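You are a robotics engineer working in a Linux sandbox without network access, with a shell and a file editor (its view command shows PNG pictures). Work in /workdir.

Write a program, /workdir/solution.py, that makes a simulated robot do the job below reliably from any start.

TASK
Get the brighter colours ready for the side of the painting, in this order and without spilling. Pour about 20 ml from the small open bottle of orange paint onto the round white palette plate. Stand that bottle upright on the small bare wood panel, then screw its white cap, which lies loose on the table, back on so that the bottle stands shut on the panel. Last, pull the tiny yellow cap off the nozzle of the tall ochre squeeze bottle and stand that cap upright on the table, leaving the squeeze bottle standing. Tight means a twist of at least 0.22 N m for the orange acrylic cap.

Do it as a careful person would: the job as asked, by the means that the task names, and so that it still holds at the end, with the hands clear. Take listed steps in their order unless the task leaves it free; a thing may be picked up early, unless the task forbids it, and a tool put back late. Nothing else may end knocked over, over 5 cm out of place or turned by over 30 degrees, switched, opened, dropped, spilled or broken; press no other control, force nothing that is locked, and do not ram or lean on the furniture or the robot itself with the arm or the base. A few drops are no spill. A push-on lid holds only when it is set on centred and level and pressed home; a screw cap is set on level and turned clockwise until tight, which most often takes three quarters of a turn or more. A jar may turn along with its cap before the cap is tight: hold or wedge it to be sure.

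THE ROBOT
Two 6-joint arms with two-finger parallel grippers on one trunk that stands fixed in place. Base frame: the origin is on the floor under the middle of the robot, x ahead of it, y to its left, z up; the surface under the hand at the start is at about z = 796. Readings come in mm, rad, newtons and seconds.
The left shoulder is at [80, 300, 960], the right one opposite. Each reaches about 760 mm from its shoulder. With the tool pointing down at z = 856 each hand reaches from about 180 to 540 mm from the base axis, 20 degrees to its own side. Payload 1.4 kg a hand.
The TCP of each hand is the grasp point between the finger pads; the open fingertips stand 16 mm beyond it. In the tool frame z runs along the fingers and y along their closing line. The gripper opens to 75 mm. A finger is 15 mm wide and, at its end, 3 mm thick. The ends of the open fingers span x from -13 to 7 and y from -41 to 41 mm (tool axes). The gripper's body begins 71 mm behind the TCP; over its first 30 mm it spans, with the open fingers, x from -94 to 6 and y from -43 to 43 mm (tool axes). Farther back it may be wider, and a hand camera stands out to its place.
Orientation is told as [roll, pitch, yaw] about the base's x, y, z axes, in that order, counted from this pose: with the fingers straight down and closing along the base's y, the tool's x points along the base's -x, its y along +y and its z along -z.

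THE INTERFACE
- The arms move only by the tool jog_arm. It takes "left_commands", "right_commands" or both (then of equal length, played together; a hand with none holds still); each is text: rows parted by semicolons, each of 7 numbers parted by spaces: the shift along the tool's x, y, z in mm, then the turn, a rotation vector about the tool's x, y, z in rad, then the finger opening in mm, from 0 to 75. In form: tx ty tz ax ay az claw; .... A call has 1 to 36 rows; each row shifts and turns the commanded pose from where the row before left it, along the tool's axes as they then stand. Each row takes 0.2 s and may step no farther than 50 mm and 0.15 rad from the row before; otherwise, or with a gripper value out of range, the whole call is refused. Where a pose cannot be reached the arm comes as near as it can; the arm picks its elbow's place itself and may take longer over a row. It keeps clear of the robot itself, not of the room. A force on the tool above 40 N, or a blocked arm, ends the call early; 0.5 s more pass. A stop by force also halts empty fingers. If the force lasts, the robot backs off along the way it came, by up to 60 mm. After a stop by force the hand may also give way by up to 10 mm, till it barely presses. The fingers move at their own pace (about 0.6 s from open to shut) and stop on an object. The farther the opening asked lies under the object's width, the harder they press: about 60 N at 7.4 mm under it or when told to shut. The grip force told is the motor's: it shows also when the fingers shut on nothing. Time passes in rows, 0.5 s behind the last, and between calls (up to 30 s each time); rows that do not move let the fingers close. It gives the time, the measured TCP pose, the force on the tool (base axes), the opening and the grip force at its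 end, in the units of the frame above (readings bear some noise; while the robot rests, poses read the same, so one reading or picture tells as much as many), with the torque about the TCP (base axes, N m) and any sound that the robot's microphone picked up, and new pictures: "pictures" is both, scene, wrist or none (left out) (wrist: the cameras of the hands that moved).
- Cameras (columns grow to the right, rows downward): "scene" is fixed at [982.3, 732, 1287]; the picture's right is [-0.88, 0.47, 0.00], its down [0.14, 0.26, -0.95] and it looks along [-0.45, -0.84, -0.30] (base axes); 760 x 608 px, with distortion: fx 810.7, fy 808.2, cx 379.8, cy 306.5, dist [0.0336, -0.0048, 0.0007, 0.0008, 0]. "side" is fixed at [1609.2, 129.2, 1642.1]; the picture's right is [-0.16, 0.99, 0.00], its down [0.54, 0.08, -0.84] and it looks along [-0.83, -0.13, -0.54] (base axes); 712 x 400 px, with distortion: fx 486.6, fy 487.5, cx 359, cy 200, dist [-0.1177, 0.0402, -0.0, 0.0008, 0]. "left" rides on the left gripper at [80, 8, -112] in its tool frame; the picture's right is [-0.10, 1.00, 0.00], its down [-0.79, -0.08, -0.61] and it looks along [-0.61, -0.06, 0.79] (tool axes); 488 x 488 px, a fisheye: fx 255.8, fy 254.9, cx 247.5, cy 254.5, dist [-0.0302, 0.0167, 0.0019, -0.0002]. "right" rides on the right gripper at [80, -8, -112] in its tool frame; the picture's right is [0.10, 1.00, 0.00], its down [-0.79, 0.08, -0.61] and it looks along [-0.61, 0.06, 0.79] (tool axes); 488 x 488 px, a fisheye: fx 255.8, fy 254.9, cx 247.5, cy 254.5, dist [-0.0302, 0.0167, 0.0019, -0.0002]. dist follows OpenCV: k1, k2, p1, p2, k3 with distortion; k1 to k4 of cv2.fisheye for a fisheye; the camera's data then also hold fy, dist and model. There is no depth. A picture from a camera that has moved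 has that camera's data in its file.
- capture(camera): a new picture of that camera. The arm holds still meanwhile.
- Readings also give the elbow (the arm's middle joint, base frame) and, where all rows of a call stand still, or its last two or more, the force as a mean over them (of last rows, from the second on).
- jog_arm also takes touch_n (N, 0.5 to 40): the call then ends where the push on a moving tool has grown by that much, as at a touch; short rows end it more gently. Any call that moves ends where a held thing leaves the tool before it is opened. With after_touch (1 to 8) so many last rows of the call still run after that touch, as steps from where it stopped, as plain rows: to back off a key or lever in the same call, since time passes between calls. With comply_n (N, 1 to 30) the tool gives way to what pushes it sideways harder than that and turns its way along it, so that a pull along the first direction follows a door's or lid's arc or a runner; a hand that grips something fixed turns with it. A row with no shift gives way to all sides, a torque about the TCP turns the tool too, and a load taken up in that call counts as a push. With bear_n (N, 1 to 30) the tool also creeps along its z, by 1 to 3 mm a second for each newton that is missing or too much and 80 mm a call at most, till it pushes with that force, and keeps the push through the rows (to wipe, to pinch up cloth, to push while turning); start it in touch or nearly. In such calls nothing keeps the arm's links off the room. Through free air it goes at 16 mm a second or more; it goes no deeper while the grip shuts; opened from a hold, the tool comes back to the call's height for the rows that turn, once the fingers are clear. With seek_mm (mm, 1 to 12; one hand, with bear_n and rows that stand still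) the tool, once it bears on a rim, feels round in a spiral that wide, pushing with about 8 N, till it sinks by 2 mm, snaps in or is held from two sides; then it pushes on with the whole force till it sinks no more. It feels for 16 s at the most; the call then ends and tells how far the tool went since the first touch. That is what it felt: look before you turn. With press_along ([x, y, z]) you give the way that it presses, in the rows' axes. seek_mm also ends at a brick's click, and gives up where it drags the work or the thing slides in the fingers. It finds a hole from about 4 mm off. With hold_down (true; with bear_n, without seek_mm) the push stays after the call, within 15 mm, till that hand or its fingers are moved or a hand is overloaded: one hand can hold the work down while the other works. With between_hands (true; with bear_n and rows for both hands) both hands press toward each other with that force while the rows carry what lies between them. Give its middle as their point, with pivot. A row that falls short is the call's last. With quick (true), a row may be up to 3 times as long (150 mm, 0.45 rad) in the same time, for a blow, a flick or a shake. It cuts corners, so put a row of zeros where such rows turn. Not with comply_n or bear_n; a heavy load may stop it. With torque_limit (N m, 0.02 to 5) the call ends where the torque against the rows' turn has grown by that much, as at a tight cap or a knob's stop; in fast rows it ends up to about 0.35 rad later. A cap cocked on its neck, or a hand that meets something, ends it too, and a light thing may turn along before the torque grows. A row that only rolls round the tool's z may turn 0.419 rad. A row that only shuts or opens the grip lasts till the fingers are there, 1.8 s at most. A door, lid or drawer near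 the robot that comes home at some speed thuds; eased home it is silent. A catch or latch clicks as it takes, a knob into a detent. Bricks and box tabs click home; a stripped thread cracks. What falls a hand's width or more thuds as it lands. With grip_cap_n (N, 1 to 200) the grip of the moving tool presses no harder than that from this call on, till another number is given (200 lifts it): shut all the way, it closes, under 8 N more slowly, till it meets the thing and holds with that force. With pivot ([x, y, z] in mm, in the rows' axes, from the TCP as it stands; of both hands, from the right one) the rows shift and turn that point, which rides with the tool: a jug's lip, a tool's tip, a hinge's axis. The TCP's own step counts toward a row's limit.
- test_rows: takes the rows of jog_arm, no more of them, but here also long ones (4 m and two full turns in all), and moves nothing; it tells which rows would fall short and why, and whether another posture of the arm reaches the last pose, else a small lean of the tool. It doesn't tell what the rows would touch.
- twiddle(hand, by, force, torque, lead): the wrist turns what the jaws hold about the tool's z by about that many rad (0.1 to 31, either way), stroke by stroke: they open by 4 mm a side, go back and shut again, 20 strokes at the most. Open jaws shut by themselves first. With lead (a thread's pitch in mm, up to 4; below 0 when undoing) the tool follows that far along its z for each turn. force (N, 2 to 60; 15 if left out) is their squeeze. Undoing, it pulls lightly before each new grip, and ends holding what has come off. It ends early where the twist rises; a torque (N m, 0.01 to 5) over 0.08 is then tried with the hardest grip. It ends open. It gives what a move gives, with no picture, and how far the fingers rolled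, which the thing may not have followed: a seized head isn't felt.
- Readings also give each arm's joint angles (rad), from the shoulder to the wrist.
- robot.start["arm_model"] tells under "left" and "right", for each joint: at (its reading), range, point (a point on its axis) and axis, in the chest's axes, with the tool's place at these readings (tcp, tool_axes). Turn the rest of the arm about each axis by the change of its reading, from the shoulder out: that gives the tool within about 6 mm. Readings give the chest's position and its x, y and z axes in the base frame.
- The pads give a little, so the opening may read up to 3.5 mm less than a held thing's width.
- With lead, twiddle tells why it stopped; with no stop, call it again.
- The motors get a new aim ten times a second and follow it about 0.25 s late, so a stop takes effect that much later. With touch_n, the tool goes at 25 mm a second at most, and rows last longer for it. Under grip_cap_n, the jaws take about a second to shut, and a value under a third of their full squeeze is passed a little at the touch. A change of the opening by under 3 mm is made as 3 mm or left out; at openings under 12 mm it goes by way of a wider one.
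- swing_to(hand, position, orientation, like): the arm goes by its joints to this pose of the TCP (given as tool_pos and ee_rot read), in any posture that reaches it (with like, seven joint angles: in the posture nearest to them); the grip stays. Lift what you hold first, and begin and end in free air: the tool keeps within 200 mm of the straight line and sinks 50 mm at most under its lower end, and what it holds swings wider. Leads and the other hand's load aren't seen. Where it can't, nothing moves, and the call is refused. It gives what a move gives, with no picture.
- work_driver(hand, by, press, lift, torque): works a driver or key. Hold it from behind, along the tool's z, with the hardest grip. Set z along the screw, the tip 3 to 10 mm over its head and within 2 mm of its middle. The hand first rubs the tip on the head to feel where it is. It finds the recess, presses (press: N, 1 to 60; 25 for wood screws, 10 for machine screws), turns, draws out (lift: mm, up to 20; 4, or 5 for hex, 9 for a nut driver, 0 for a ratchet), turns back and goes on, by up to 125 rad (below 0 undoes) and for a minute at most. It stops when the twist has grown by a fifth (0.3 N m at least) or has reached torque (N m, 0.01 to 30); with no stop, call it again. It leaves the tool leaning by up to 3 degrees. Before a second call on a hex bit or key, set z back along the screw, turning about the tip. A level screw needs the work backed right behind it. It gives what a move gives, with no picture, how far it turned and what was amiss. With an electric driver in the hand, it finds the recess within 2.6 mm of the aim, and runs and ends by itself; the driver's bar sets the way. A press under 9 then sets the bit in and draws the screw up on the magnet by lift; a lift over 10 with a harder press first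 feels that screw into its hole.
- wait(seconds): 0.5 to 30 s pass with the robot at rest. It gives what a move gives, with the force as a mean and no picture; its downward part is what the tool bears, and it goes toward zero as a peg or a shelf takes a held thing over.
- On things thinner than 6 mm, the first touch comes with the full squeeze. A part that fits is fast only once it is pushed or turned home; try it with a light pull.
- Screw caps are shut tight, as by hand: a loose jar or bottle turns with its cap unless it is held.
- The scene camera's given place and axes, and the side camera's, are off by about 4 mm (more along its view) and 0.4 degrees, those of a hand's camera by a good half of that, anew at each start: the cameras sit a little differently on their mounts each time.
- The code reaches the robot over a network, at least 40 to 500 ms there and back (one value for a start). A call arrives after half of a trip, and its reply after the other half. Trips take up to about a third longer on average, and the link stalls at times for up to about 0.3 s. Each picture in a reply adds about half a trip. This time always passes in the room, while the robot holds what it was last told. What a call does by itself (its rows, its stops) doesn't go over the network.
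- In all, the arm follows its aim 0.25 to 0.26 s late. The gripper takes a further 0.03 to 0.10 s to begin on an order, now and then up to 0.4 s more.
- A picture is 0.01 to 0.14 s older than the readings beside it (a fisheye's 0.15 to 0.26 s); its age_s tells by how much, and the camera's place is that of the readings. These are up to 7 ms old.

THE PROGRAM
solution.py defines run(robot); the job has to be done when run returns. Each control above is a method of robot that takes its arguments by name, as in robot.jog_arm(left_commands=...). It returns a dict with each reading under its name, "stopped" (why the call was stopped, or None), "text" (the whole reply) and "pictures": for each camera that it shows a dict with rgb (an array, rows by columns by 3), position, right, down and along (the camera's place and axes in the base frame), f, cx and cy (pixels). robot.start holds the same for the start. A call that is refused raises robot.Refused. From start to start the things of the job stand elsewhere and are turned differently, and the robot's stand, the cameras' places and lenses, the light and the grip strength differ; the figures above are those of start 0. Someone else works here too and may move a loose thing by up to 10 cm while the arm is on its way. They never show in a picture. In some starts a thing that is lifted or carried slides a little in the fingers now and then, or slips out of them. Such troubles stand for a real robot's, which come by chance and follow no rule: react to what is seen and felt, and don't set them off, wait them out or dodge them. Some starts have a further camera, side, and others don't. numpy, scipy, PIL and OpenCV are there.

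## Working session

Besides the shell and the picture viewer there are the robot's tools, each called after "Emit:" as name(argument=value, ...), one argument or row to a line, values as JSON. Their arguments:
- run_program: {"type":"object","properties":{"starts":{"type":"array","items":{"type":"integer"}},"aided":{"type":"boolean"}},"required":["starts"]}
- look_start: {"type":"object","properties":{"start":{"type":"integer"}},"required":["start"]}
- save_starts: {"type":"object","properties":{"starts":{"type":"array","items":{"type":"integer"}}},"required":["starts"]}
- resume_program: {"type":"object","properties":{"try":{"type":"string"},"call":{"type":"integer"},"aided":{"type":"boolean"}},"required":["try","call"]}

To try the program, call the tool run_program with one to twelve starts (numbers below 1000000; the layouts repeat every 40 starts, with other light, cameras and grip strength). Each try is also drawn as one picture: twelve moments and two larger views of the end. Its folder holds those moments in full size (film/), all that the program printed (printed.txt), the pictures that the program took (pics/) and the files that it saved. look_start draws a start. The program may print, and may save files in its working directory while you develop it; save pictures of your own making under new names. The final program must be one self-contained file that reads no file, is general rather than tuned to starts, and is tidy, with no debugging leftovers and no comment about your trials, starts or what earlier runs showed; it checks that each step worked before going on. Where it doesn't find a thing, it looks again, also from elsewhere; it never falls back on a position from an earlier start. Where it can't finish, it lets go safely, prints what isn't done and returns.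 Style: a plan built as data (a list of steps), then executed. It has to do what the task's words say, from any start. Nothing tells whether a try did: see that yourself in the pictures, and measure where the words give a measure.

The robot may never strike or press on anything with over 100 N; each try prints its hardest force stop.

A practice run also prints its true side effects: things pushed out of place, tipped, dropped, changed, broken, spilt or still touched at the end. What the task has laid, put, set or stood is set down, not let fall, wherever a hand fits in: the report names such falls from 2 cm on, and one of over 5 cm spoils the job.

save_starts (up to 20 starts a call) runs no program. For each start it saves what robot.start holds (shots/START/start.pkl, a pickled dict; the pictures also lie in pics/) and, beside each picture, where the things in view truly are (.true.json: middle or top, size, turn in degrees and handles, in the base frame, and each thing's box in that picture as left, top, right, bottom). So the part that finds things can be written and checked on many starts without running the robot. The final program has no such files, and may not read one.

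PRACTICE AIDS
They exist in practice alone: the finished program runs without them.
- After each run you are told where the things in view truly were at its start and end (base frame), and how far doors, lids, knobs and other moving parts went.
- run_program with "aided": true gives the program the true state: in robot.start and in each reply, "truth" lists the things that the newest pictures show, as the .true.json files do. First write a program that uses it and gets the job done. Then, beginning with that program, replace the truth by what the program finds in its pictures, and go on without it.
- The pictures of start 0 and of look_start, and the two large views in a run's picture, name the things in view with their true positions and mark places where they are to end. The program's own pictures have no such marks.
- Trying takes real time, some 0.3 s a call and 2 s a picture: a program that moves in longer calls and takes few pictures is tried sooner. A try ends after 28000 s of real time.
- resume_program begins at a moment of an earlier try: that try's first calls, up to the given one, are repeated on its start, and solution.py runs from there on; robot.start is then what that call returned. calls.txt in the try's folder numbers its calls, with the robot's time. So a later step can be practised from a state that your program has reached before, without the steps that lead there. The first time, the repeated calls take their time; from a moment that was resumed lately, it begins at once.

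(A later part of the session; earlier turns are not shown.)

```bash
cd /workdir && cat src/70_bottle.py
```

```text
# ---------------------------------------------------------------- the orange bottle

CLASPS = {"right": (82, 0), "left": (75, 7)}    # the TCP's height, and how far short of the axis it stays
GRIP_DIP, BOTTLE_FORCE, BOTTLE_WEIGHT = 16.0, 45, 1.85
LIP_RADIUS = 11.8
CARRY_TILT, FIRST_TILT, LAST_TILT = 40, 64, 97
BOTTLE_RIM = 5                      # pixels round the bottle that do not count as paint
PUDDLE_DEPTH = 14.0                 # from the plate's rim down to the paint's surface
AREA_PER_ML = 230.0                 # the paint spreads till it is a good 4 mm deep
ML_PER_DEGREE = 4.3                 # what more tilt lets out in the end
FLOW_LAG = 4.0                      # seconds by which the flow trails the tilt
RUN_ON = 1.7                        # seconds for which it still runs after a picture


def side_way(foot, heading, hand="right"):
    """Tool poses that lead from the side onto the bottle standing at foot."""
    height, short = CLASPS[hand]
    grasp = pose(foot + height * UP - short * level(heading), aim(heading, GRIP_DIP))
    return [shifted(grasp, up * UP - back * level(heading)) for back, up in ((75, 35), (50, 8), (0, 0))]


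def foot_of(job, name):
    return job.belief.at(name) - UP * THINGS[name].shape.height / 2


def clasp_bottle(job, arm):
    """Close a hand round the standing bottle, looking all the way whether it is still there."""
    for _ in range(4):
        foot = foot_of(job, "bottle")
        headings = range(-100, 101, 5)
        costs = 0.25 * np.array(headings) if arm is job.left else 0     # leave room for the right hand
        heading = headings[job.best(arm, [side_way(foot, heading, arm.hand) for heading in headings], costs,
                                    "reach the bottle", opening=OPEN, ignore=("table", "bottle"))]
        job.travel(arm, side_way(foot, heading, arm.hand)[0])
        if job.approach(arm, "bottle", lambda: side_way(foot_of(job, "bottle"), heading, arm.hand), 2.5):
            arm.grip(0, BOTTLE_FORCE)
            if 42 < arm.gap < 52:
                return
            arm.grip(OPEN)
            arm.go(*side_way(foot, heading, arm.hand)[1::-1])
        job.find("bottle", arm.hand)
    raise Failed("the fingers did not close on the bottle")


def take_bottle(job):
    arm = job.right
    if job.belief.holder["bottle"]:
        return
    clasp_bottle(job, arm)
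    job.belief.put("bottle", job.belief.place("bottle"), spread(2, 1.5), "right")
    arm.go(shifted(arm.tool, 25 * UP), shifted(arm.tool, 70 * UP), pace=12, load=BOTTLE_WEIGHT)
    job.check_hold("bottle")


def upright(job, name, heading):
    """The axes that a carried thing has when it is upright and the tool points along a heading."""
    along = job.belief.in_hand(name)[2, :3]
    return rot(UP * (np.radians(heading) - np.arctan2(along[1], along[0])))


def stood(job, name, foot, heading):
    """The tool pose at which a carried thing stands upright on foot."""
    place = pose(foot + UP * THINGS[name].shape.height / 2, upright(job, name, heading))
    return place @ inverse(job.belief.in_hand(name))


Pouring = namedtuple("Pouring", "lip heading toward")


def tipped(job, pouring, tilts):
    """The tool poses at which the bottle is tilted by so many degrees over the pouring spot."""
    tilts = np.radians(np.array(tilts, float))
    toward = level(pouring.toward)
    turn = rot(tilts[:, None] * np.cross(UP, toward))
    hanging = BOTTLE.height * np.cos(tilts) + (BOTTLE.radius - LIP_RADIUS) * np.sin(tilts)
    lips = pouring.lip + np.maximum(TABLE_Z + 60 + hanging - pouring.lip[2], 0)[:, None] * UP
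    middles = lips - turn @ (UP * BOTTLE.height / 2 + LIP_RADIUS * toward)
    return pose(middles, turn @ upright(job, "bottle", pouring.heading)) @ inverse(job.belief.in_hand("bottle"))


def in_sight(job, view, tools, spots):
    """For each tool pose, the share of a full puddle round its spot that the camera would see."""
    cameras = tools @ inverse(job.right.tool) @ view.pose
    ring = np.array([level(heading) for heading in range(0, 360, 30)])
    puddles = spots[:, None] + np.vstack([22 * ring[::2], 46 * ring])
    return sample(view.clear, view.lens((puddles - cameras[:, None, :3, 3]) @ cameras[:, :3, :3])).mean(1)


def choose_pouring(job):
    """The way to pour that has most room, with the lip low over the plate and the puddle in sight."""
    plate, random = job.belief.at("plate"), job.space.random
    view = job.check_hold("bottle")
    view.hide(BOTTLE.hull(job.belief.place("bottle")), BOTTLE_RIM)
    # A trial is the lip's offset from the plate, the tool's heading, and the turn from it to the pour.
    trials = random.uniform([-45, -45, 45, -100, -130], [45, 45, 115, 100, 130], (4000, 5))
    for scatter in (10, 6, 3, 0):
        trials = trials[(np.hypot(*trials[:, :2].T) < 50) & (trials[:, 2] > 45) & (trials[:, 2] < 125)
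                        & (np.abs(trials[:, 4]) > 35)]
        pourings = [Pouring(plate + trial[:3], trial[3], trial[3] + trial[4]) for trial in trials]
        ways = np.array([tipped(job, pouring, (CARRY_TILT, FIRST_TILT, 80, LAST_TILT)) for pouring in pourings])
        spots = plate + trials[:, :3] * [1, 1, 0] - PUDDLE_DEPTH * UP
        hidden = 2 - in_sight(job, view, ways[:, 2], spots) - in_sight(job, view, ways[:, 3], spots)
        costs = (0.15 * np.hypot(*trials[:, :2].T) + 0.2 * trials[:, 2]
                 + 0.1 * np.abs(np.abs(trials[:, 4]) - 90) + 50 * hidden)
        if not scatter:
            return pourings[job.best(job.right, ways, costs, "pour", enough=28)]
        leaders = trials[np.argsort(-job.merits(job.right, ways, enough=28) + costs)[:25]]
        trials = np.vstack([leaders, np.repeat(leaders, 20, 0) + random.normal(0, scatter, (500, 5))])


def paint_on_plate(job, view):
    """Millilitres of orange paint on the plate, from the area of its puddle; None if the plate is gone."""
    view, plate = job.sight.shaded(view, "plate", BOTTLE_RIM), job.belief.place("plate")
    rim = fit_outline(view, PLATE, plate, spread(4, 1), 4)
    if not rim or rim.share < 0.3:
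        return None
    steps = np.arange(-100.0, 101)
    offsets = np.stack(np.meshgrid(steps, steps, [-PUDDLE_DEPTH]), -1)[:, :, 0]
    orange = sample(view.like["orange"] * view.clear, view.pixel(plate[:3, 3] + offsets)) > 0.5
    orange &= np.linalg.norm(offsets[..., :2], axis=-1) < 98
    orange = cv2.morphologyEx(orange.astype(np.uint8), cv2.MORPH_OPEN, np.ones((7, 7)))
    outlines = cv2.findContours(orange, cv2.RETR_EXTERNAL, cv2.CHAIN_APPROX_NONE)[0]
    return sum(cv2.contourArea(cv2.convexHull(outline)) for outline in outlines) / AREA_PER_ML


def lean_over_plate(job):
    """Bring the bottle over the plate and tilt it to short of pouring; give the way to pour."""
    arm = job.right
    for _ in range(4):
        job.find("plate")
        pouring, plate = choose_pouring(job), job.belief.at("plate")
        job.travel(arm, tipped(job, pouring, [CARRY_TILT])[0], pace=15)
        for tilt in (CARRY_TILT, FIRST_TILT):
            arm.go(*tipped(job, pouring, [(CARRY_TILT + tilt) / 2, tilt]), pace=15)
            if not job.is_there("plate", plate, job.check_hold("bottle")):
                arm.go(*tipped(job, pouring, [CARRY_TILT]), pace=15)
                break
        else:
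            arm.settle(tipped(job, pouring, [FIRST_TILT])[0], 4)
            return pouring
    raise Failed("the plate was not under the bottle")


def trickle(job, pouring, tilt, millilitres):
    """Tilt on by small steps till the puddle, with what is still to run, is full; give the last tilt."""
    arm, last_tilt, history = job.right, LAST_TILT, []
    for _ in range(60):
        arm.follow(tipped(job, pouring, [tilt]), rest=3, pictures="wrist")
        seen = paint_on_plate(job, job.sight.plain_view("right", arm.reply["pictures"]["right"], arm.gap))
        if seen is None or not job.holds("bottle"):
            break
        history.append((arm.reply["time"], seen))
        seconds, grown = np.subtract(history[-1], history[-2:][0])
        rate = max(grown, 0) / max(seconds, 1)
        if seen + (RUN_ON + seconds / 2) * rate > millilitres or tilt >= last_tilt and rate < 0.1:
            break
        if seen - history[0][1] < 0.3:
            step = 1.5
        else:
            step = np.clip(0.6 * (millilitres + 2 - seen - FLOW_LAG * rate) / ML_PER_DEGREE, 0, 1)
        if seen - history[0][1] > 2:       # whatever the pictures show, so much more tilt must do
            last_tilt = min(last_tilt, tilt + (millilitres - seen) / ML_PER_DEGREE + 1)
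        tilt = min(tilt + step, last_tilt)
    arm.go(*tipped(job, pouring, [tilt - 6, tilt - 12]), pace=15)
    return tilt


def pour(job, millilitres):
    """Pour while the hand's camera measures the puddle, and top it up if it is short."""
    arm, pouring = job.right, None
    for _ in range(4):
        if job.poured > 0.87 * millilitres:
            break
        if pouring is None:
            pouring, tilt = lean_over_plate(job), FIRST_TILT
        tilt = trickle(job, pouring, tilt, millilitres + 0.7) - 2
        job.robot.wait(seconds=1.5)
        seen = paint_on_plate(job, job.check_hold("bottle"))
        job.poured = job.poured if seen is None else seen
        if seen is None or job.poured > 0.87 * millilitres:
            arm.go(*tipped(job, pouring, np.linspace(tilt - 15, CARRY_TILT, 4)), pace=15)
            pouring = None
    if job.poured <= 0.87 * millilitres:
        raise Failed("too little paint came out")
    print(f"About {job.poured:.0f} ml of paint lie on the plate.")


def choose_stand(job):
    """Where on the panel to stand the bottle, as an offset from its middle, and the tool's heading."""
    top = job.belief.at("panel") * [1, 1, 0] + PANEL_Z * UP
    offsets = [np.zeros(3)] + [reach * level(heading) for reach in (12, 24) for heading in range(0, 360, 45)]
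    trials = [(offset, heading) for offset in offsets for heading in range(-60, 101, 10)]
    ways = [[stood(job, "bottle", top + offset - back * level(heading), heading) for back in (0, 30, 60)]
            for offset, heading in trials]
    spots = top + np.array([offset for offset, _ in trials])
    stretch = np.linalg.norm((spots - SHOULDER["left"])[:, :2], axis=1)
    screwing = np.array([[pinched("cap", spot + (BOTTLE.height - SEAT_DEPTH) * UP, heading, max(SCREW_DIPS))
                          for heading in (40, 50, 60)] for spot in spots])
    crowding = 35 - job.space.room("right", screwing, SCREW_OPENING, ignore=("table",))[0].min(1)
    costs = (0.2 * np.linalg.norm(spots - top, axis=1) + 0.5 * np.maximum(stretch - 670, 0)
             + np.maximum(crowding, 0))
    return trials[job.best(job.right, ways, costs, "stand the bottle on the panel", ignore=("table",))]


def check_on_panel(job):
    job.find("bottle")
    if np.abs(carry(inverse(job.belief.place("panel")), job.belief.at("bottle"))[:2]).max() > 45:
        raise Failed("the bottle does not stand on the panel")


def stand_bottle(job):
    arm, belief = job.right, job.belief

    def over_spot(height):
        return stood(job, "bottle", belief.at("panel") * [1, 1, 0] + offset + (PANEL_Z + height) * UP, heading)

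    for _ in range(4):
        job.find("panel")
        (offset, heading), panel = choose_stand(job), belief.at("panel")
        job.travel(arm, over_spot(50), pace=15)
        if job.is_there("panel", panel, job.check_hold("bottle")):
            break
    else:
        raise Failed("the panel was not under the bottle")
    arm.go(over_spot(12), pace=10)
    job.check_hold("bottle")
    arm.settle(over_spot(10), 2)
    arm.go(over_spot(0), pace=4)
    for depth in (2, 8, 14):
        arm.follow([over_spot(-depth)] * 3, load=0)
        if foot_of(job, "bottle")[2] > PANEL_Z - depth - 5:
            break
    job.release(arm, "bottle", PANEL_Z, OPEN)
    arm.go(*side_way(foot_of(job, "bottle"), heading)[1::-1], pace=12)
    check_on_panel(job)


def hold_bottle(job):
    """Steady the bottle with the left hand, once the right hand has made way."""
    job.make_way()
    clasp_bottle(job, job.left)
```

```bash
cd /workdir && cat src/80_caps.py src/90_run.py; cat dev/trace.py sm.py
```

```text
# ---------------------------------------------------------------- the two caps

# How a cap is taken from above: the tool's dips (the best first), the fingers' opening and force,
# the point of the tool that comes to lie on the cap's axis, and how far over its rim.
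Pinch = namedtuple("Pinch", "dips opening force point rise")
PINCHES = {"cap": Pinch((50,), 50, 30, (0, 0, 10), 11.7),
           "tip": Pinch((46, 39, 32, 25), 32, 15, (6.5, 0, 14.8), 2.7)}
TABLE_DIP = 44                      # with less, the hand's camera would touch the table
SEAT_DEPTH = 9.0                    # how far the white cap sinks over the neck before it is turned
SEAT_TRIES = (0, -1.5, 1.5, -3, 3, 0, -4.5, 4.5, -2, 2)   # mm along the camera's view, where it errs most
HANDS_APART = 120                   # degrees between the hands' headings; with less they touch
SCREW_DIPS, SCREW_FORCE, SCREW_OPENING = (50, 60), 50, 42
SNUG_TWIST, TIGHT_TWIST = 0.35, 0.55    # N m
GIVE = 16                           # degrees by which the two arms yield to that twist, at most
TIP_PULL = 3.0                      # newtons


def pinched(name, foot, heading, dip):
    """The tool pose at which the fingers lie round a cap that stands on foot."""
    pinch, axes = PINCHES[name], aim(heading, dip)
    return pose(foot + pinch.rise * UP - axes @ pinch.point, axes)


def from_above(tool):
    """Tool poses that lead from above to a given one."""
    back = -unit(tool[:3, 2] * [1, 1, 0])
    return [shifted(tool, 65 * UP + 35 * back), shifted(tool, 24 * UP + 8 * back), tool]


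def pinch_cap(job, name, host, rim):
    """Close the right hand on a cap whose rim() goes with the place of the thing named host."""
    arm, pinch, shape = job.right, PINCHES[name], THINGS[name].shape
    trials = [(heading, dip) for heading in range(-80, 101, 5) for dip in pinch.dips]
    costs = np.array([0.4 * (pinch.dips[0] - dip) for _, dip in trials])
    for _ in range(4):
        job.find(host)
        ways = [from_above(pinched(name, rim(), *trial)) for trial in trials]
        index = job.best(arm, ways, costs, f"reach the {name}", opening=pinch.opening, ignore=("table", host))
        arm.opening = pinch.opening
        job.travel(arm, ways[index][0])
        if job.approach(arm, host, lambda: from_above(pinched(name, rim(), *trials[index])), 1.4):
            arm.grip(0, pinch.force)
            if job.holds(name) and abs(arm.tool[2, 3] - pinched(name, rim(), *trials[index])[2, 3]) < 2.3:
                job.belief.put(name, pose(rim() + UP * shape.height / 2), spread(1.5, 1), "right")
                return
            arm.grip(pinch.opening)
            arm.go(*from_above(arm.goal)[1::-1], pace=12)
    raise Failed(f"the fingers did not close on the {name}")


def mouth(job):
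    return carry(job.belief.place("bottle"), UP * BOTTLE.height / 2)


def take_cap(job):
    if job.belief.holder["cap"]:
        return
    if np.linalg.norm(job.belief.at("cap") - mouth(job)) < 35:
        job.belief.loosen("cap", spread(6, 3))
        if job.sight.track(job.look("right"), "cap"):
            return
    pinch_cap(job, "cap", "cap", lambda: foot_of(job, "cap"))
    if job.free_spot is None:
        job.free_spot = job.belief.at("cap") * [1, 1, 0] + TABLE_Z * UP
    job.right.go(shifted(job.right.goal, 30 * UP), pace=8)
    job.check_hold("cap")


def free_headings(job):
    """The right hand's headings, falling, at which it stays clear of the left hand on the bottle."""
    return range(120, min(int(heading_of(job.left.tool)) + HANDS_APART, 70), -5)


def seat_cap(job):
    """Lower the cap over the neck; if it lands on the lip, try a little farther back or ahead."""
    if not job.belief.holder["cap"]:
        return

    def over_mouth(height, heading, ahead=0):
        return stood(job, "cap", mouth(job) + height * UP + ahead * level(heading), heading)

    def sunk():
        return mouth(job)[2] - foot_of(job, "cap")[2] > 0.6 * SEAT_DEPTH

    arm, headings = job.right, free_headings(job)
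    ways = [[over_mouth(height, heading) for height in (30, -SEAT_DEPTH)] for heading in headings]
    heading = headings[job.best(arm, ways, -0.15 * np.array(headings), "set the cap on",
                                enough=20, ignore=("table", "bottle", "left"))]
    job.travel(arm, over_mouth(30, heading), pace=15)
    for height in (30, 15, 6):
        arm.go(over_mouth(height, heading), pace=10)
        job.sight.track(job.check_hold("cap"), "bottle")
    for ahead in SEAT_TRIES:
        arm.go(over_mouth(8, heading), over_mouth(5, heading, ahead), pace=5)
        arm.settle(over_mouth(5, heading, ahead), 1)
        arm.go(over_mouth(-SEAT_DEPTH - 4, heading, ahead), pace=4)
        job.check_hold("cap")
        if sunk():
            return
    arm.go(over_mouth(30, heading), pace=10)
    raise Failed("the cap did not sink over the neck")


def choose_stroke(job):
    """The tool's dip, and the first and last heading of a wide clockwise stroke that has room."""
    headings, strokes = free_headings(job), {}
    for dip in SCREW_DIPS:
        ways = np.array([from_above(pinched("cap", mouth(job) - SEAT_DEPTH * UP, heading, dip))[1:]
                         for heading in headings])
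        merits = job.merits(job.right, ways, enough=20, opening=SCREW_OPENING,
                            ignore=("table", "bottle", "cap", "left"))
        for first in range(len(headings)):
            for last in range(first + 5, min(first + 15, len(headings))):
                width = 22 * np.log(last - first)
                strokes[dip, headings[first], headings[last]] = merits[first:last + 1].min() + width
    return max(strokes, key=strokes.get)


def screw_cap(job):
    """Turn the cap by strokes of the whole arm round its axis, and at the end by small steps.

    It is tight once it stands the twist from a new grip without turning along.
    """
    arm, belief = job.right, job.belief
    dip, first, last = choose_stroke(job)
    snug, idle = False, []

    def round_cap(headings, push=0):
        return [pinched("cap", foot_of(job, "cap") - push * UP, heading, dip) for heading in headings]

    def twist():
        return arm.reply["right_wrist_torque"][2] - np.median(idle[:3] or [0])

    job.release(arm, "cap", foot_of(job, "cap")[2], SCREW_OPENING)
    arm.go(*round_cap([heading_of(arm.tool)]), pace=10)
    problem = "the cap did not get tight"
    for _ in range(int(900 / (first - last))):
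        arm.go(*round_cap(np.linspace(heading_of(arm.tool), first, 10)))
        job.sight.track(job.look("right"), "cap")
        arm.settle(round_cap([first])[0], 2.5)
        arm.grip(0, SCREW_FORCE)
        if not job.holds("cap"):
            problem = "the fingers missed the cap"
            break
        if snug:
            for heading in range(first - 2, last - 1, -2):
                arm.go(*round_cap([heading], 3))
                if twist() > TIGHT_TWIST:
                    break
            snug = twist() > SNUG_TWIST
            if twist() > TIGHT_TWIST and first - heading <= GIVE:
                print(f"The white cap is tight: it stood a twist of {twist():.2f} N m.")
                problem = None
                break
        else:
            arm.go(*round_cap([first - 2], 6))
            stopped = arm.follow(round_cap(range(first - 4, last - 1, -2), 6), torque_limit=SNUG_TWIST)
            snug = stopped or twist() > SNUG_TWIST
            idle += [] if snug else [arm.reply["right_wrist_torque"][2]]
        arm.grip(SCREW_OPENING)
        belief.loosen("cap", spread(1, 0.2))
    arm.grip(SCREW_OPENING)
    arm.go(*from_above(arm.goal)[1::-1], pace=12)
    if problem:
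        raise Failed(problem)


def let_go_of_bottle(job):
    arm = job.left
    arm.grip(OPEN)
    arm.go(*side_way(foot_of(job, "bottle"), heading_of(arm.tool), "left")[1::-1], pace=12)
    job.travel(arm, job.left_home)
    check_on_panel(job)


def pull_tip(job):
    arm = job.right
    for _ in range(3):
        pinch_cap(job, "tip", "squeeze",
                  lambda: carry(job.belief.place("squeeze"), UP * (SQUEEZE.height / 2 - TIP.height)))
        grasp = arm.goal
        arm.go(shifted(grasp, 8 * UP), pace=1.5, load=TIP_PULL)
        arm.go(shifted(grasp, 30 * UP), pace=3, load=0)
        if job.holds("tip"):
            view = job.look("right")
            fits = [fit_outline(view, SQUEEZE, shifted(job.belief.seen(view, "squeeze"), rise * UP), spread(4, 2))
                    for rise in (0, arm.tool[2, 3] - grasp[2, 3])]
            standing, lifted = (fit.share if fit else 0 for fit in fits)
            if standing >= lifted:
                job.check_hold("tip")
                return
            arm.go(grasp, pace=3)
        job.release(arm, "tip", TABLE_Z + SQUEEZE.height - TIP.height, PINCHES["tip"].opening)
        arm.go(*from_above(grasp)[1::-1], pace=12)
    raise Failed("the yellow cap did not come off")


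def stand_cap(job, name):
    """Stand a cap that the right hand holds on the table, near where the white cap lay."""
    arm, belief, shape = job.right, job.belief, THINGS[name].shape
    if not belief.holder[name]:
        raise Failed(f"the {name} is no longer in the hand")
    dip = max(np.degrees(np.arcsin(-belief.in_hand(name)[2, 2])), TABLE_DIP)

    def over_spot(height, spot, heading):
        axes = aim(heading, dip)
        place = pose(axes=axes) @ belief.in_hand(name)
        return pose(spot + height * UP - place[:3, 3] - (shape.hull(place)[:, 2].min() - place[2, 3]) * UP, axes)

    spots = [job.free_spot] + [job.free_spot + 20 * level(heading) for heading in range(0, 360, 60)]
    trials = [(spot, heading) for spot in spots for heading in range(-80, 101, 10)]
    costs = np.array([0.5 * np.linalg.norm(spot - job.free_spot) for spot, _ in trials])
    trial = trials[job.best(arm, [from_above(over_spot(0, *trial)) for trial in trials], costs,
                            f"stand the {name} on the table", opening=PINCHES[name].opening, ignore=("table",))]
    job.travel(arm, over_spot(50, *trial), pace=15)
    for height in (50, 12):
        arm.go(over_spot(height, *trial), pace=10)
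        job.check_hold(name)
    arm.settle(over_spot(8, *trial), 2)
    for depth in (3, 7, 11, 15):
        arm.go(over_spot(-depth, *trial), pace=3)
        ahead = arm.tool[2, 3] - arm.goal[2, 3]
        if ahead > 4:
            break
    arm.go(shifted(arm.goal, (ahead - 1.5) * UP), pace=3)
    job.release(arm, name, TABLE_Z, PINCHES[name].opening)
    arm.go(shifted(arm.goal, 25 * UP), pace=8)
    view = job.look("right")
    fit = fit_outline(view, shape, belief.place(name), spread(2, 2), 6)
    if not fit or fit.share < 0.7:
        raise Failed(f"the {name} is not seen standing upright")


def withdraw(job):
    job.right.go(shifted(job.right.goal, 50 * UP), pace=15)
    job.make_way()


# ---------------------------------------------------------------- the plan

# back: how many steps to go back after a failure; steps that are done already pass at once.
Step = namedtuple("Step", "title action arguments back")
PLAN = [
    Step("find the things", survey, {}, 0),
    Step("take the orange bottle", take_bottle, {}, 0),
    Step("pour 20 ml on the plate", pour, {"millilitres": 20}, 1),
    Step("stand the bottle on the panel", stand_bottle, {}, 2),
    Step("hold the bottle with the left hand", hold_bottle, {}, 0),
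    Step("take the white cap", take_cap, {}, 0),
    Step("set the white cap on the neck", seat_cap, {}, 1),
    Step("screw the white cap tight", screw_cap, {}, 2),
    Step("let go of the bottle", let_go_of_bottle, {}, 0),
    Step("pull the yellow cap off", pull_tip, {}, 0),
    Step("stand the yellow cap on the table", stand_cap, {"name": "tip"}, 0),
    Step("take the hands away", withdraw, {}, 0),
]
SETBACKS = 5


def recover(job):
    """After a setback: open the right hand if it has lost its load, and draw it back."""
    arm, belief = job.right, job.belief
    for name in job.carried():
        if not job.holds(name):
            arm.load = 0
            job.release(arm, name, THINGS[name].floor, OPEN if name == "bottle" else PINCHES[name].opening)
            belief.loosen(name, spread([6, 6, 1], 0))
            back = -level(heading_of(arm.goal))
            arm.go(shifted(arm.goal, 70 * back + 10 * UP if name == "bottle" else 20 * back + 40 * UP), pace=12)


def put_down(job):
    """Give up safely: set down what is carried and take both hands away."""
    for name in job.carried():
        if name == "bottle":
            stand_bottle(job)
        else:
            stand_cap(job, name)
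    if job.left.opening < OPEN:
        let_go_of_bottle(job)
    withdraw(job)


def attempt(job, title, action, arguments):
    """Do one step; tell whether it worked."""
    try:
        action(job, **arguments)
    except (Failed, job.robot.Refused) as error:
        print(f"Could not {title}: {error}.")
        return False
    return True


def run(robot):
    job, index, setbacks = Job(robot), 0, 0
    while index < len(PLAN):
        step = PLAN[index]
        if attempt(job, step.title, step.action, step.arguments):
            index += 1
            continue
        setbacks += 1
        attempt(job, "draw back", recover, {})
        if setbacks > SETBACKS:
            attempt(job, "let go safely", put_down, {})
            print("Not done:", "; ".join(later.title for later in PLAN[index:]) + ".")
            return
        index -= step.back
    print("All done.")


# ======== practice only ========
import pickle as _pk, threading as _th, os as _os, sys as _sys, faulthandler as _fh, time as _tm, traceback as _tb, copy as _cp
np.set_printoptions(suppress=True,precision=1,linewidth=200)
_NAMES={'bottle':'orange acrylic bottle','squeeze':'yellow paint squeeze bottle','cap':'orange acrylic cap','panel':'bare wood panel','plate':'palette plate','roll':'paper towel roll','tip':'nozzle cap','pail':'water pail'}
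_LOG=[];_TRUTH={};_J=[None];_N=[0];_BASE=[0];_OUT=[]
def _p(*a): _OUT.append(' '.join(str(x) for x in a))
class _Spy:
    def __init__(s,r): s._r=r;s.start=r.start;s.Refused=r.Refused;s._note('start',{},r.start)
    def _note(s,k,kw,r):
        for t in r.get('truth',[]) or []: _TRUTH[t['name']]=t
        r=dict(r)
        if 'pictures' in r: r['pictures']={n:{**p,'rgb':cv2.imencode('.png',p['rgb'])[1]} for n,p in r['pictures'].items()}
        _LOG.append(('call',k,kw,r))
    def __getattr__(s,k):
        def f(**kw):
            r=getattr(s._r,k)(**kw);_N[0]+=1;s._note(k,kw,r);return r
        return f
def _wrap(cls,name,after):
    f=getattr(cls,name)
    def g(self,*a,**k):
        r=f(self,*a,**k);after(self,r,*a,**k);return r
    setattr(cls,name,g)
def _a_send(s,r,*a,**k):
    qc=solve(s.hand,s.command)[0];_LOG.append(('send',s.hand,qc,s.joints,s.drag.copy(),s.load,r))
    _p(' #%d'%_N[0],s.hand[0],'t',s.reply['time'],'tcp',s.tool[:3,3],'cmd-q',np.degrees(qc-s.joints),'gap',s.gap,'F',s.reply[s.hand+'_wrist_force'],'M',s.reply[s.hand+'_wrist_torque'],{a:b for a,b in k.items() if a!='rest'} or '',r or '')
_wrap(Arm,'send',_a_send)
def _a_go(s,r,*g,**k): _OUT[-1]+=' off %s'%(difference(g[-1],s.tool)*[1,1,1,57.3,57.3,57.3])
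_wrap(Arm,'go',_a_go)
_fuse=Belief.fuse
def _fuse2(s,view,name,fit,floor,gate=25.):
    m=difference(fit.pose,s.seen(view,name))*[1,1,1,57.3,57.3,57.3];r=_fuse(s,view,name,fit,floor,gate)
    _p('   fuse #%d'%_N[0],view.name,name,'share %.2f n %d'%(fit.share,fit.count),m,'' if r else 'REJECTED');_LOG.append(('fuse',_N[0],view.name,name,fit,r));return r
Belief.fuse=_fuse2
def _a_notice(s,r,view,name):
    if not r:_p('   notice #%d'%_N[0],view.name,name,'no',[(round(o.weight,2),o.fit.pose[:2,3].round().tolist()) for o in s.sightings[name] if o.view is view])
_wrap(Sight,'notice',_a_notice)
_wrap(Belief,'put',lambda s,r,name,place,*a,**k:_p('   put',name,place[:3,3],a[1:] or k))
_wrap(Space,'route',lambda s,r,*a,**k:_p('   route',[x[:3,3].round().tolist() for x in r]))
_init=Job.__init__
def _init2(s,r): _J[0]=s;_init(s,r)
Job.__init__=_init2
def _errors():
    b=_J[0].belief;o=[]
    for n in b.base:
        t=_TRUTH.get(_NAMES.get(n))
        if t and 'centre' in t: o.append('%s %s'%(n,(b.at(n)-t['centre']).round().astype(int).tolist()))
    return ' '.join(o)
def _stepper(title,step):
    def f(job,**k):
        st={a:v for a,v in vars(job).items() if a not in('robot','arms','left','right','space','sight')}
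        arms={h:{a:v for a,v in vars(m).items() if a not in('robot','belief','reply')} for h,m in job.arms.items()}
        _LOG.append(('state',title,_N[0],_pk.dumps(({a:(vars(v) if a=='belief' else v) for a,v in st.items()},arms,set(job.sight.sure)))))
        _p('==',title,'call',_N[0]);t=_tm.time();c=_N[0]
        try: return step(job,**k)
        except Failed as e: _p('FAILED',e);print('  (call %d)'%_N[0],end=' ');raise
        finally:
            _p('-- err',_errors(),'| %.0fs'%(_tm.time()-t),*[h[0]+str(np.degrees(job.belief.part(h+' joints'))) for h in HANDS])
    return f
PLAN=[Step(p[0],_stepper(*p[:2]),*p[2:]) for p in PLAN]
_run=run
def _save():
    open('trace.txt','w').write('\n'.join(_OUT)+'\n');_pk.dump([tuple(tuple(v) if isinstance(v,Fit) else v for v in e) for e in _LOG],open('log.pkl','wb'))
def run(robot,_limit=2400):
    def bark():
        print('WATCHDOG',flush=True);_save();_fh.dump_traceback(file=_sys.__stderr__);_os._exit(3)
    for x in(_LOG,_OUT,_TRUTH):x.clear()
    _N[0]=_BASE[0];tm=_th.Timer(_limit,bark);tm.daemon=True;tm.start()
    try: _run(_Spy(robot))
    except Exception: print(_tb.format_exc()[-1200:]);_p(_tb.format_exc())
    finally: tm.cancel();_save()
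_pop=paint_on_plate
def paint_on_plate(job,view):
    r=_pop(job,view);_p('   paint',r and round(r,1),'lean %.1f'%lean(job.belief.place('bottle')));return r
"sm.py RUNPREFIX: one summary per run"
import sys,glob,re
for d in sorted(glob.glob(f'/workdir/runs/{sys.argv[1]}*/trace.txt')):
    t=open(d).read();parts=re.split(r'^== ',t,flags=re.M)[1:];o=[]
    for p in parts:
        title=p.split(' call')[0];L=p.split('\n');sends=[l for l in L if l.startswith(' #')]
        k={'find the':'sv','take the orange':'tb','pour':'po','stand the bottle':'sb','hold':'hb','take the white':'tc','set the':'seat','screw':'scr','let go':'lg','pull':'pt','stand the yellow':'st','take the hands':'w'}
        s=[v for a,v in k.items() if title.startswith(a)][0]+str(len(sends))
        rej=[l.split()[3][:3] for l in L if 'REJECTED' in l and ' room ' not in l and 'scene' not in l and 'side' not in l]
        no=[l.split()[3][:3] for l in L if l.startswith('   notice') and (' right ' in l or ' left ' in l)] if not s.startswith('sv') else []
        puts=[l.split()[1][:3] for l in L if l.startswith('   put') and '{}' in l] if s[:2] not in('sv',) else []
        if s[:2] in('sb','sc','st'): puts=puts[1:]
        if rej: s+=' R:'+','.join(rej)
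        if no: s+=' N:'+','.join(no)
        if puts: s+=' P:'+','.join(puts)
        if s[:2]=='po':
            v=[l.split() for l in L if l.startswith('   paint')];s+=' ['+' '.join(x[1] for x in v if x[1]!='0' and x[1]!='0.0')+' @'+(v[-2][3] if len(v)>1 else '')+']'
        if s[:4]=="seat": s+=" taps%d"%(p.count("fuse")and sum(1 for l in sends if " off " in l and float(l.split("off [")[1].split()[2])<-6))
        if s[:3]=='scr':
            s+=' str%d'%p.count("'grip_cap_n': 50")+' Mz'+str([round(float(re.search(r'M \[[^]]*, ([-\d.]+)\]',l).group(1)),1) for l in sends if 'torque_limit' in l or float(re.search(r'M \[[^]]*, ([-\d.]+)\]',l).group(1))>.28][-7:]).replace(' ','')
        if 'stopped in' in p and s[:3]!='scr': s+=' STOP'
        if 'FAILED' in p: s+=' FAILED'
        o.append(s)
    print(d.split('/')[-2][4:],' | '.join(o))
```

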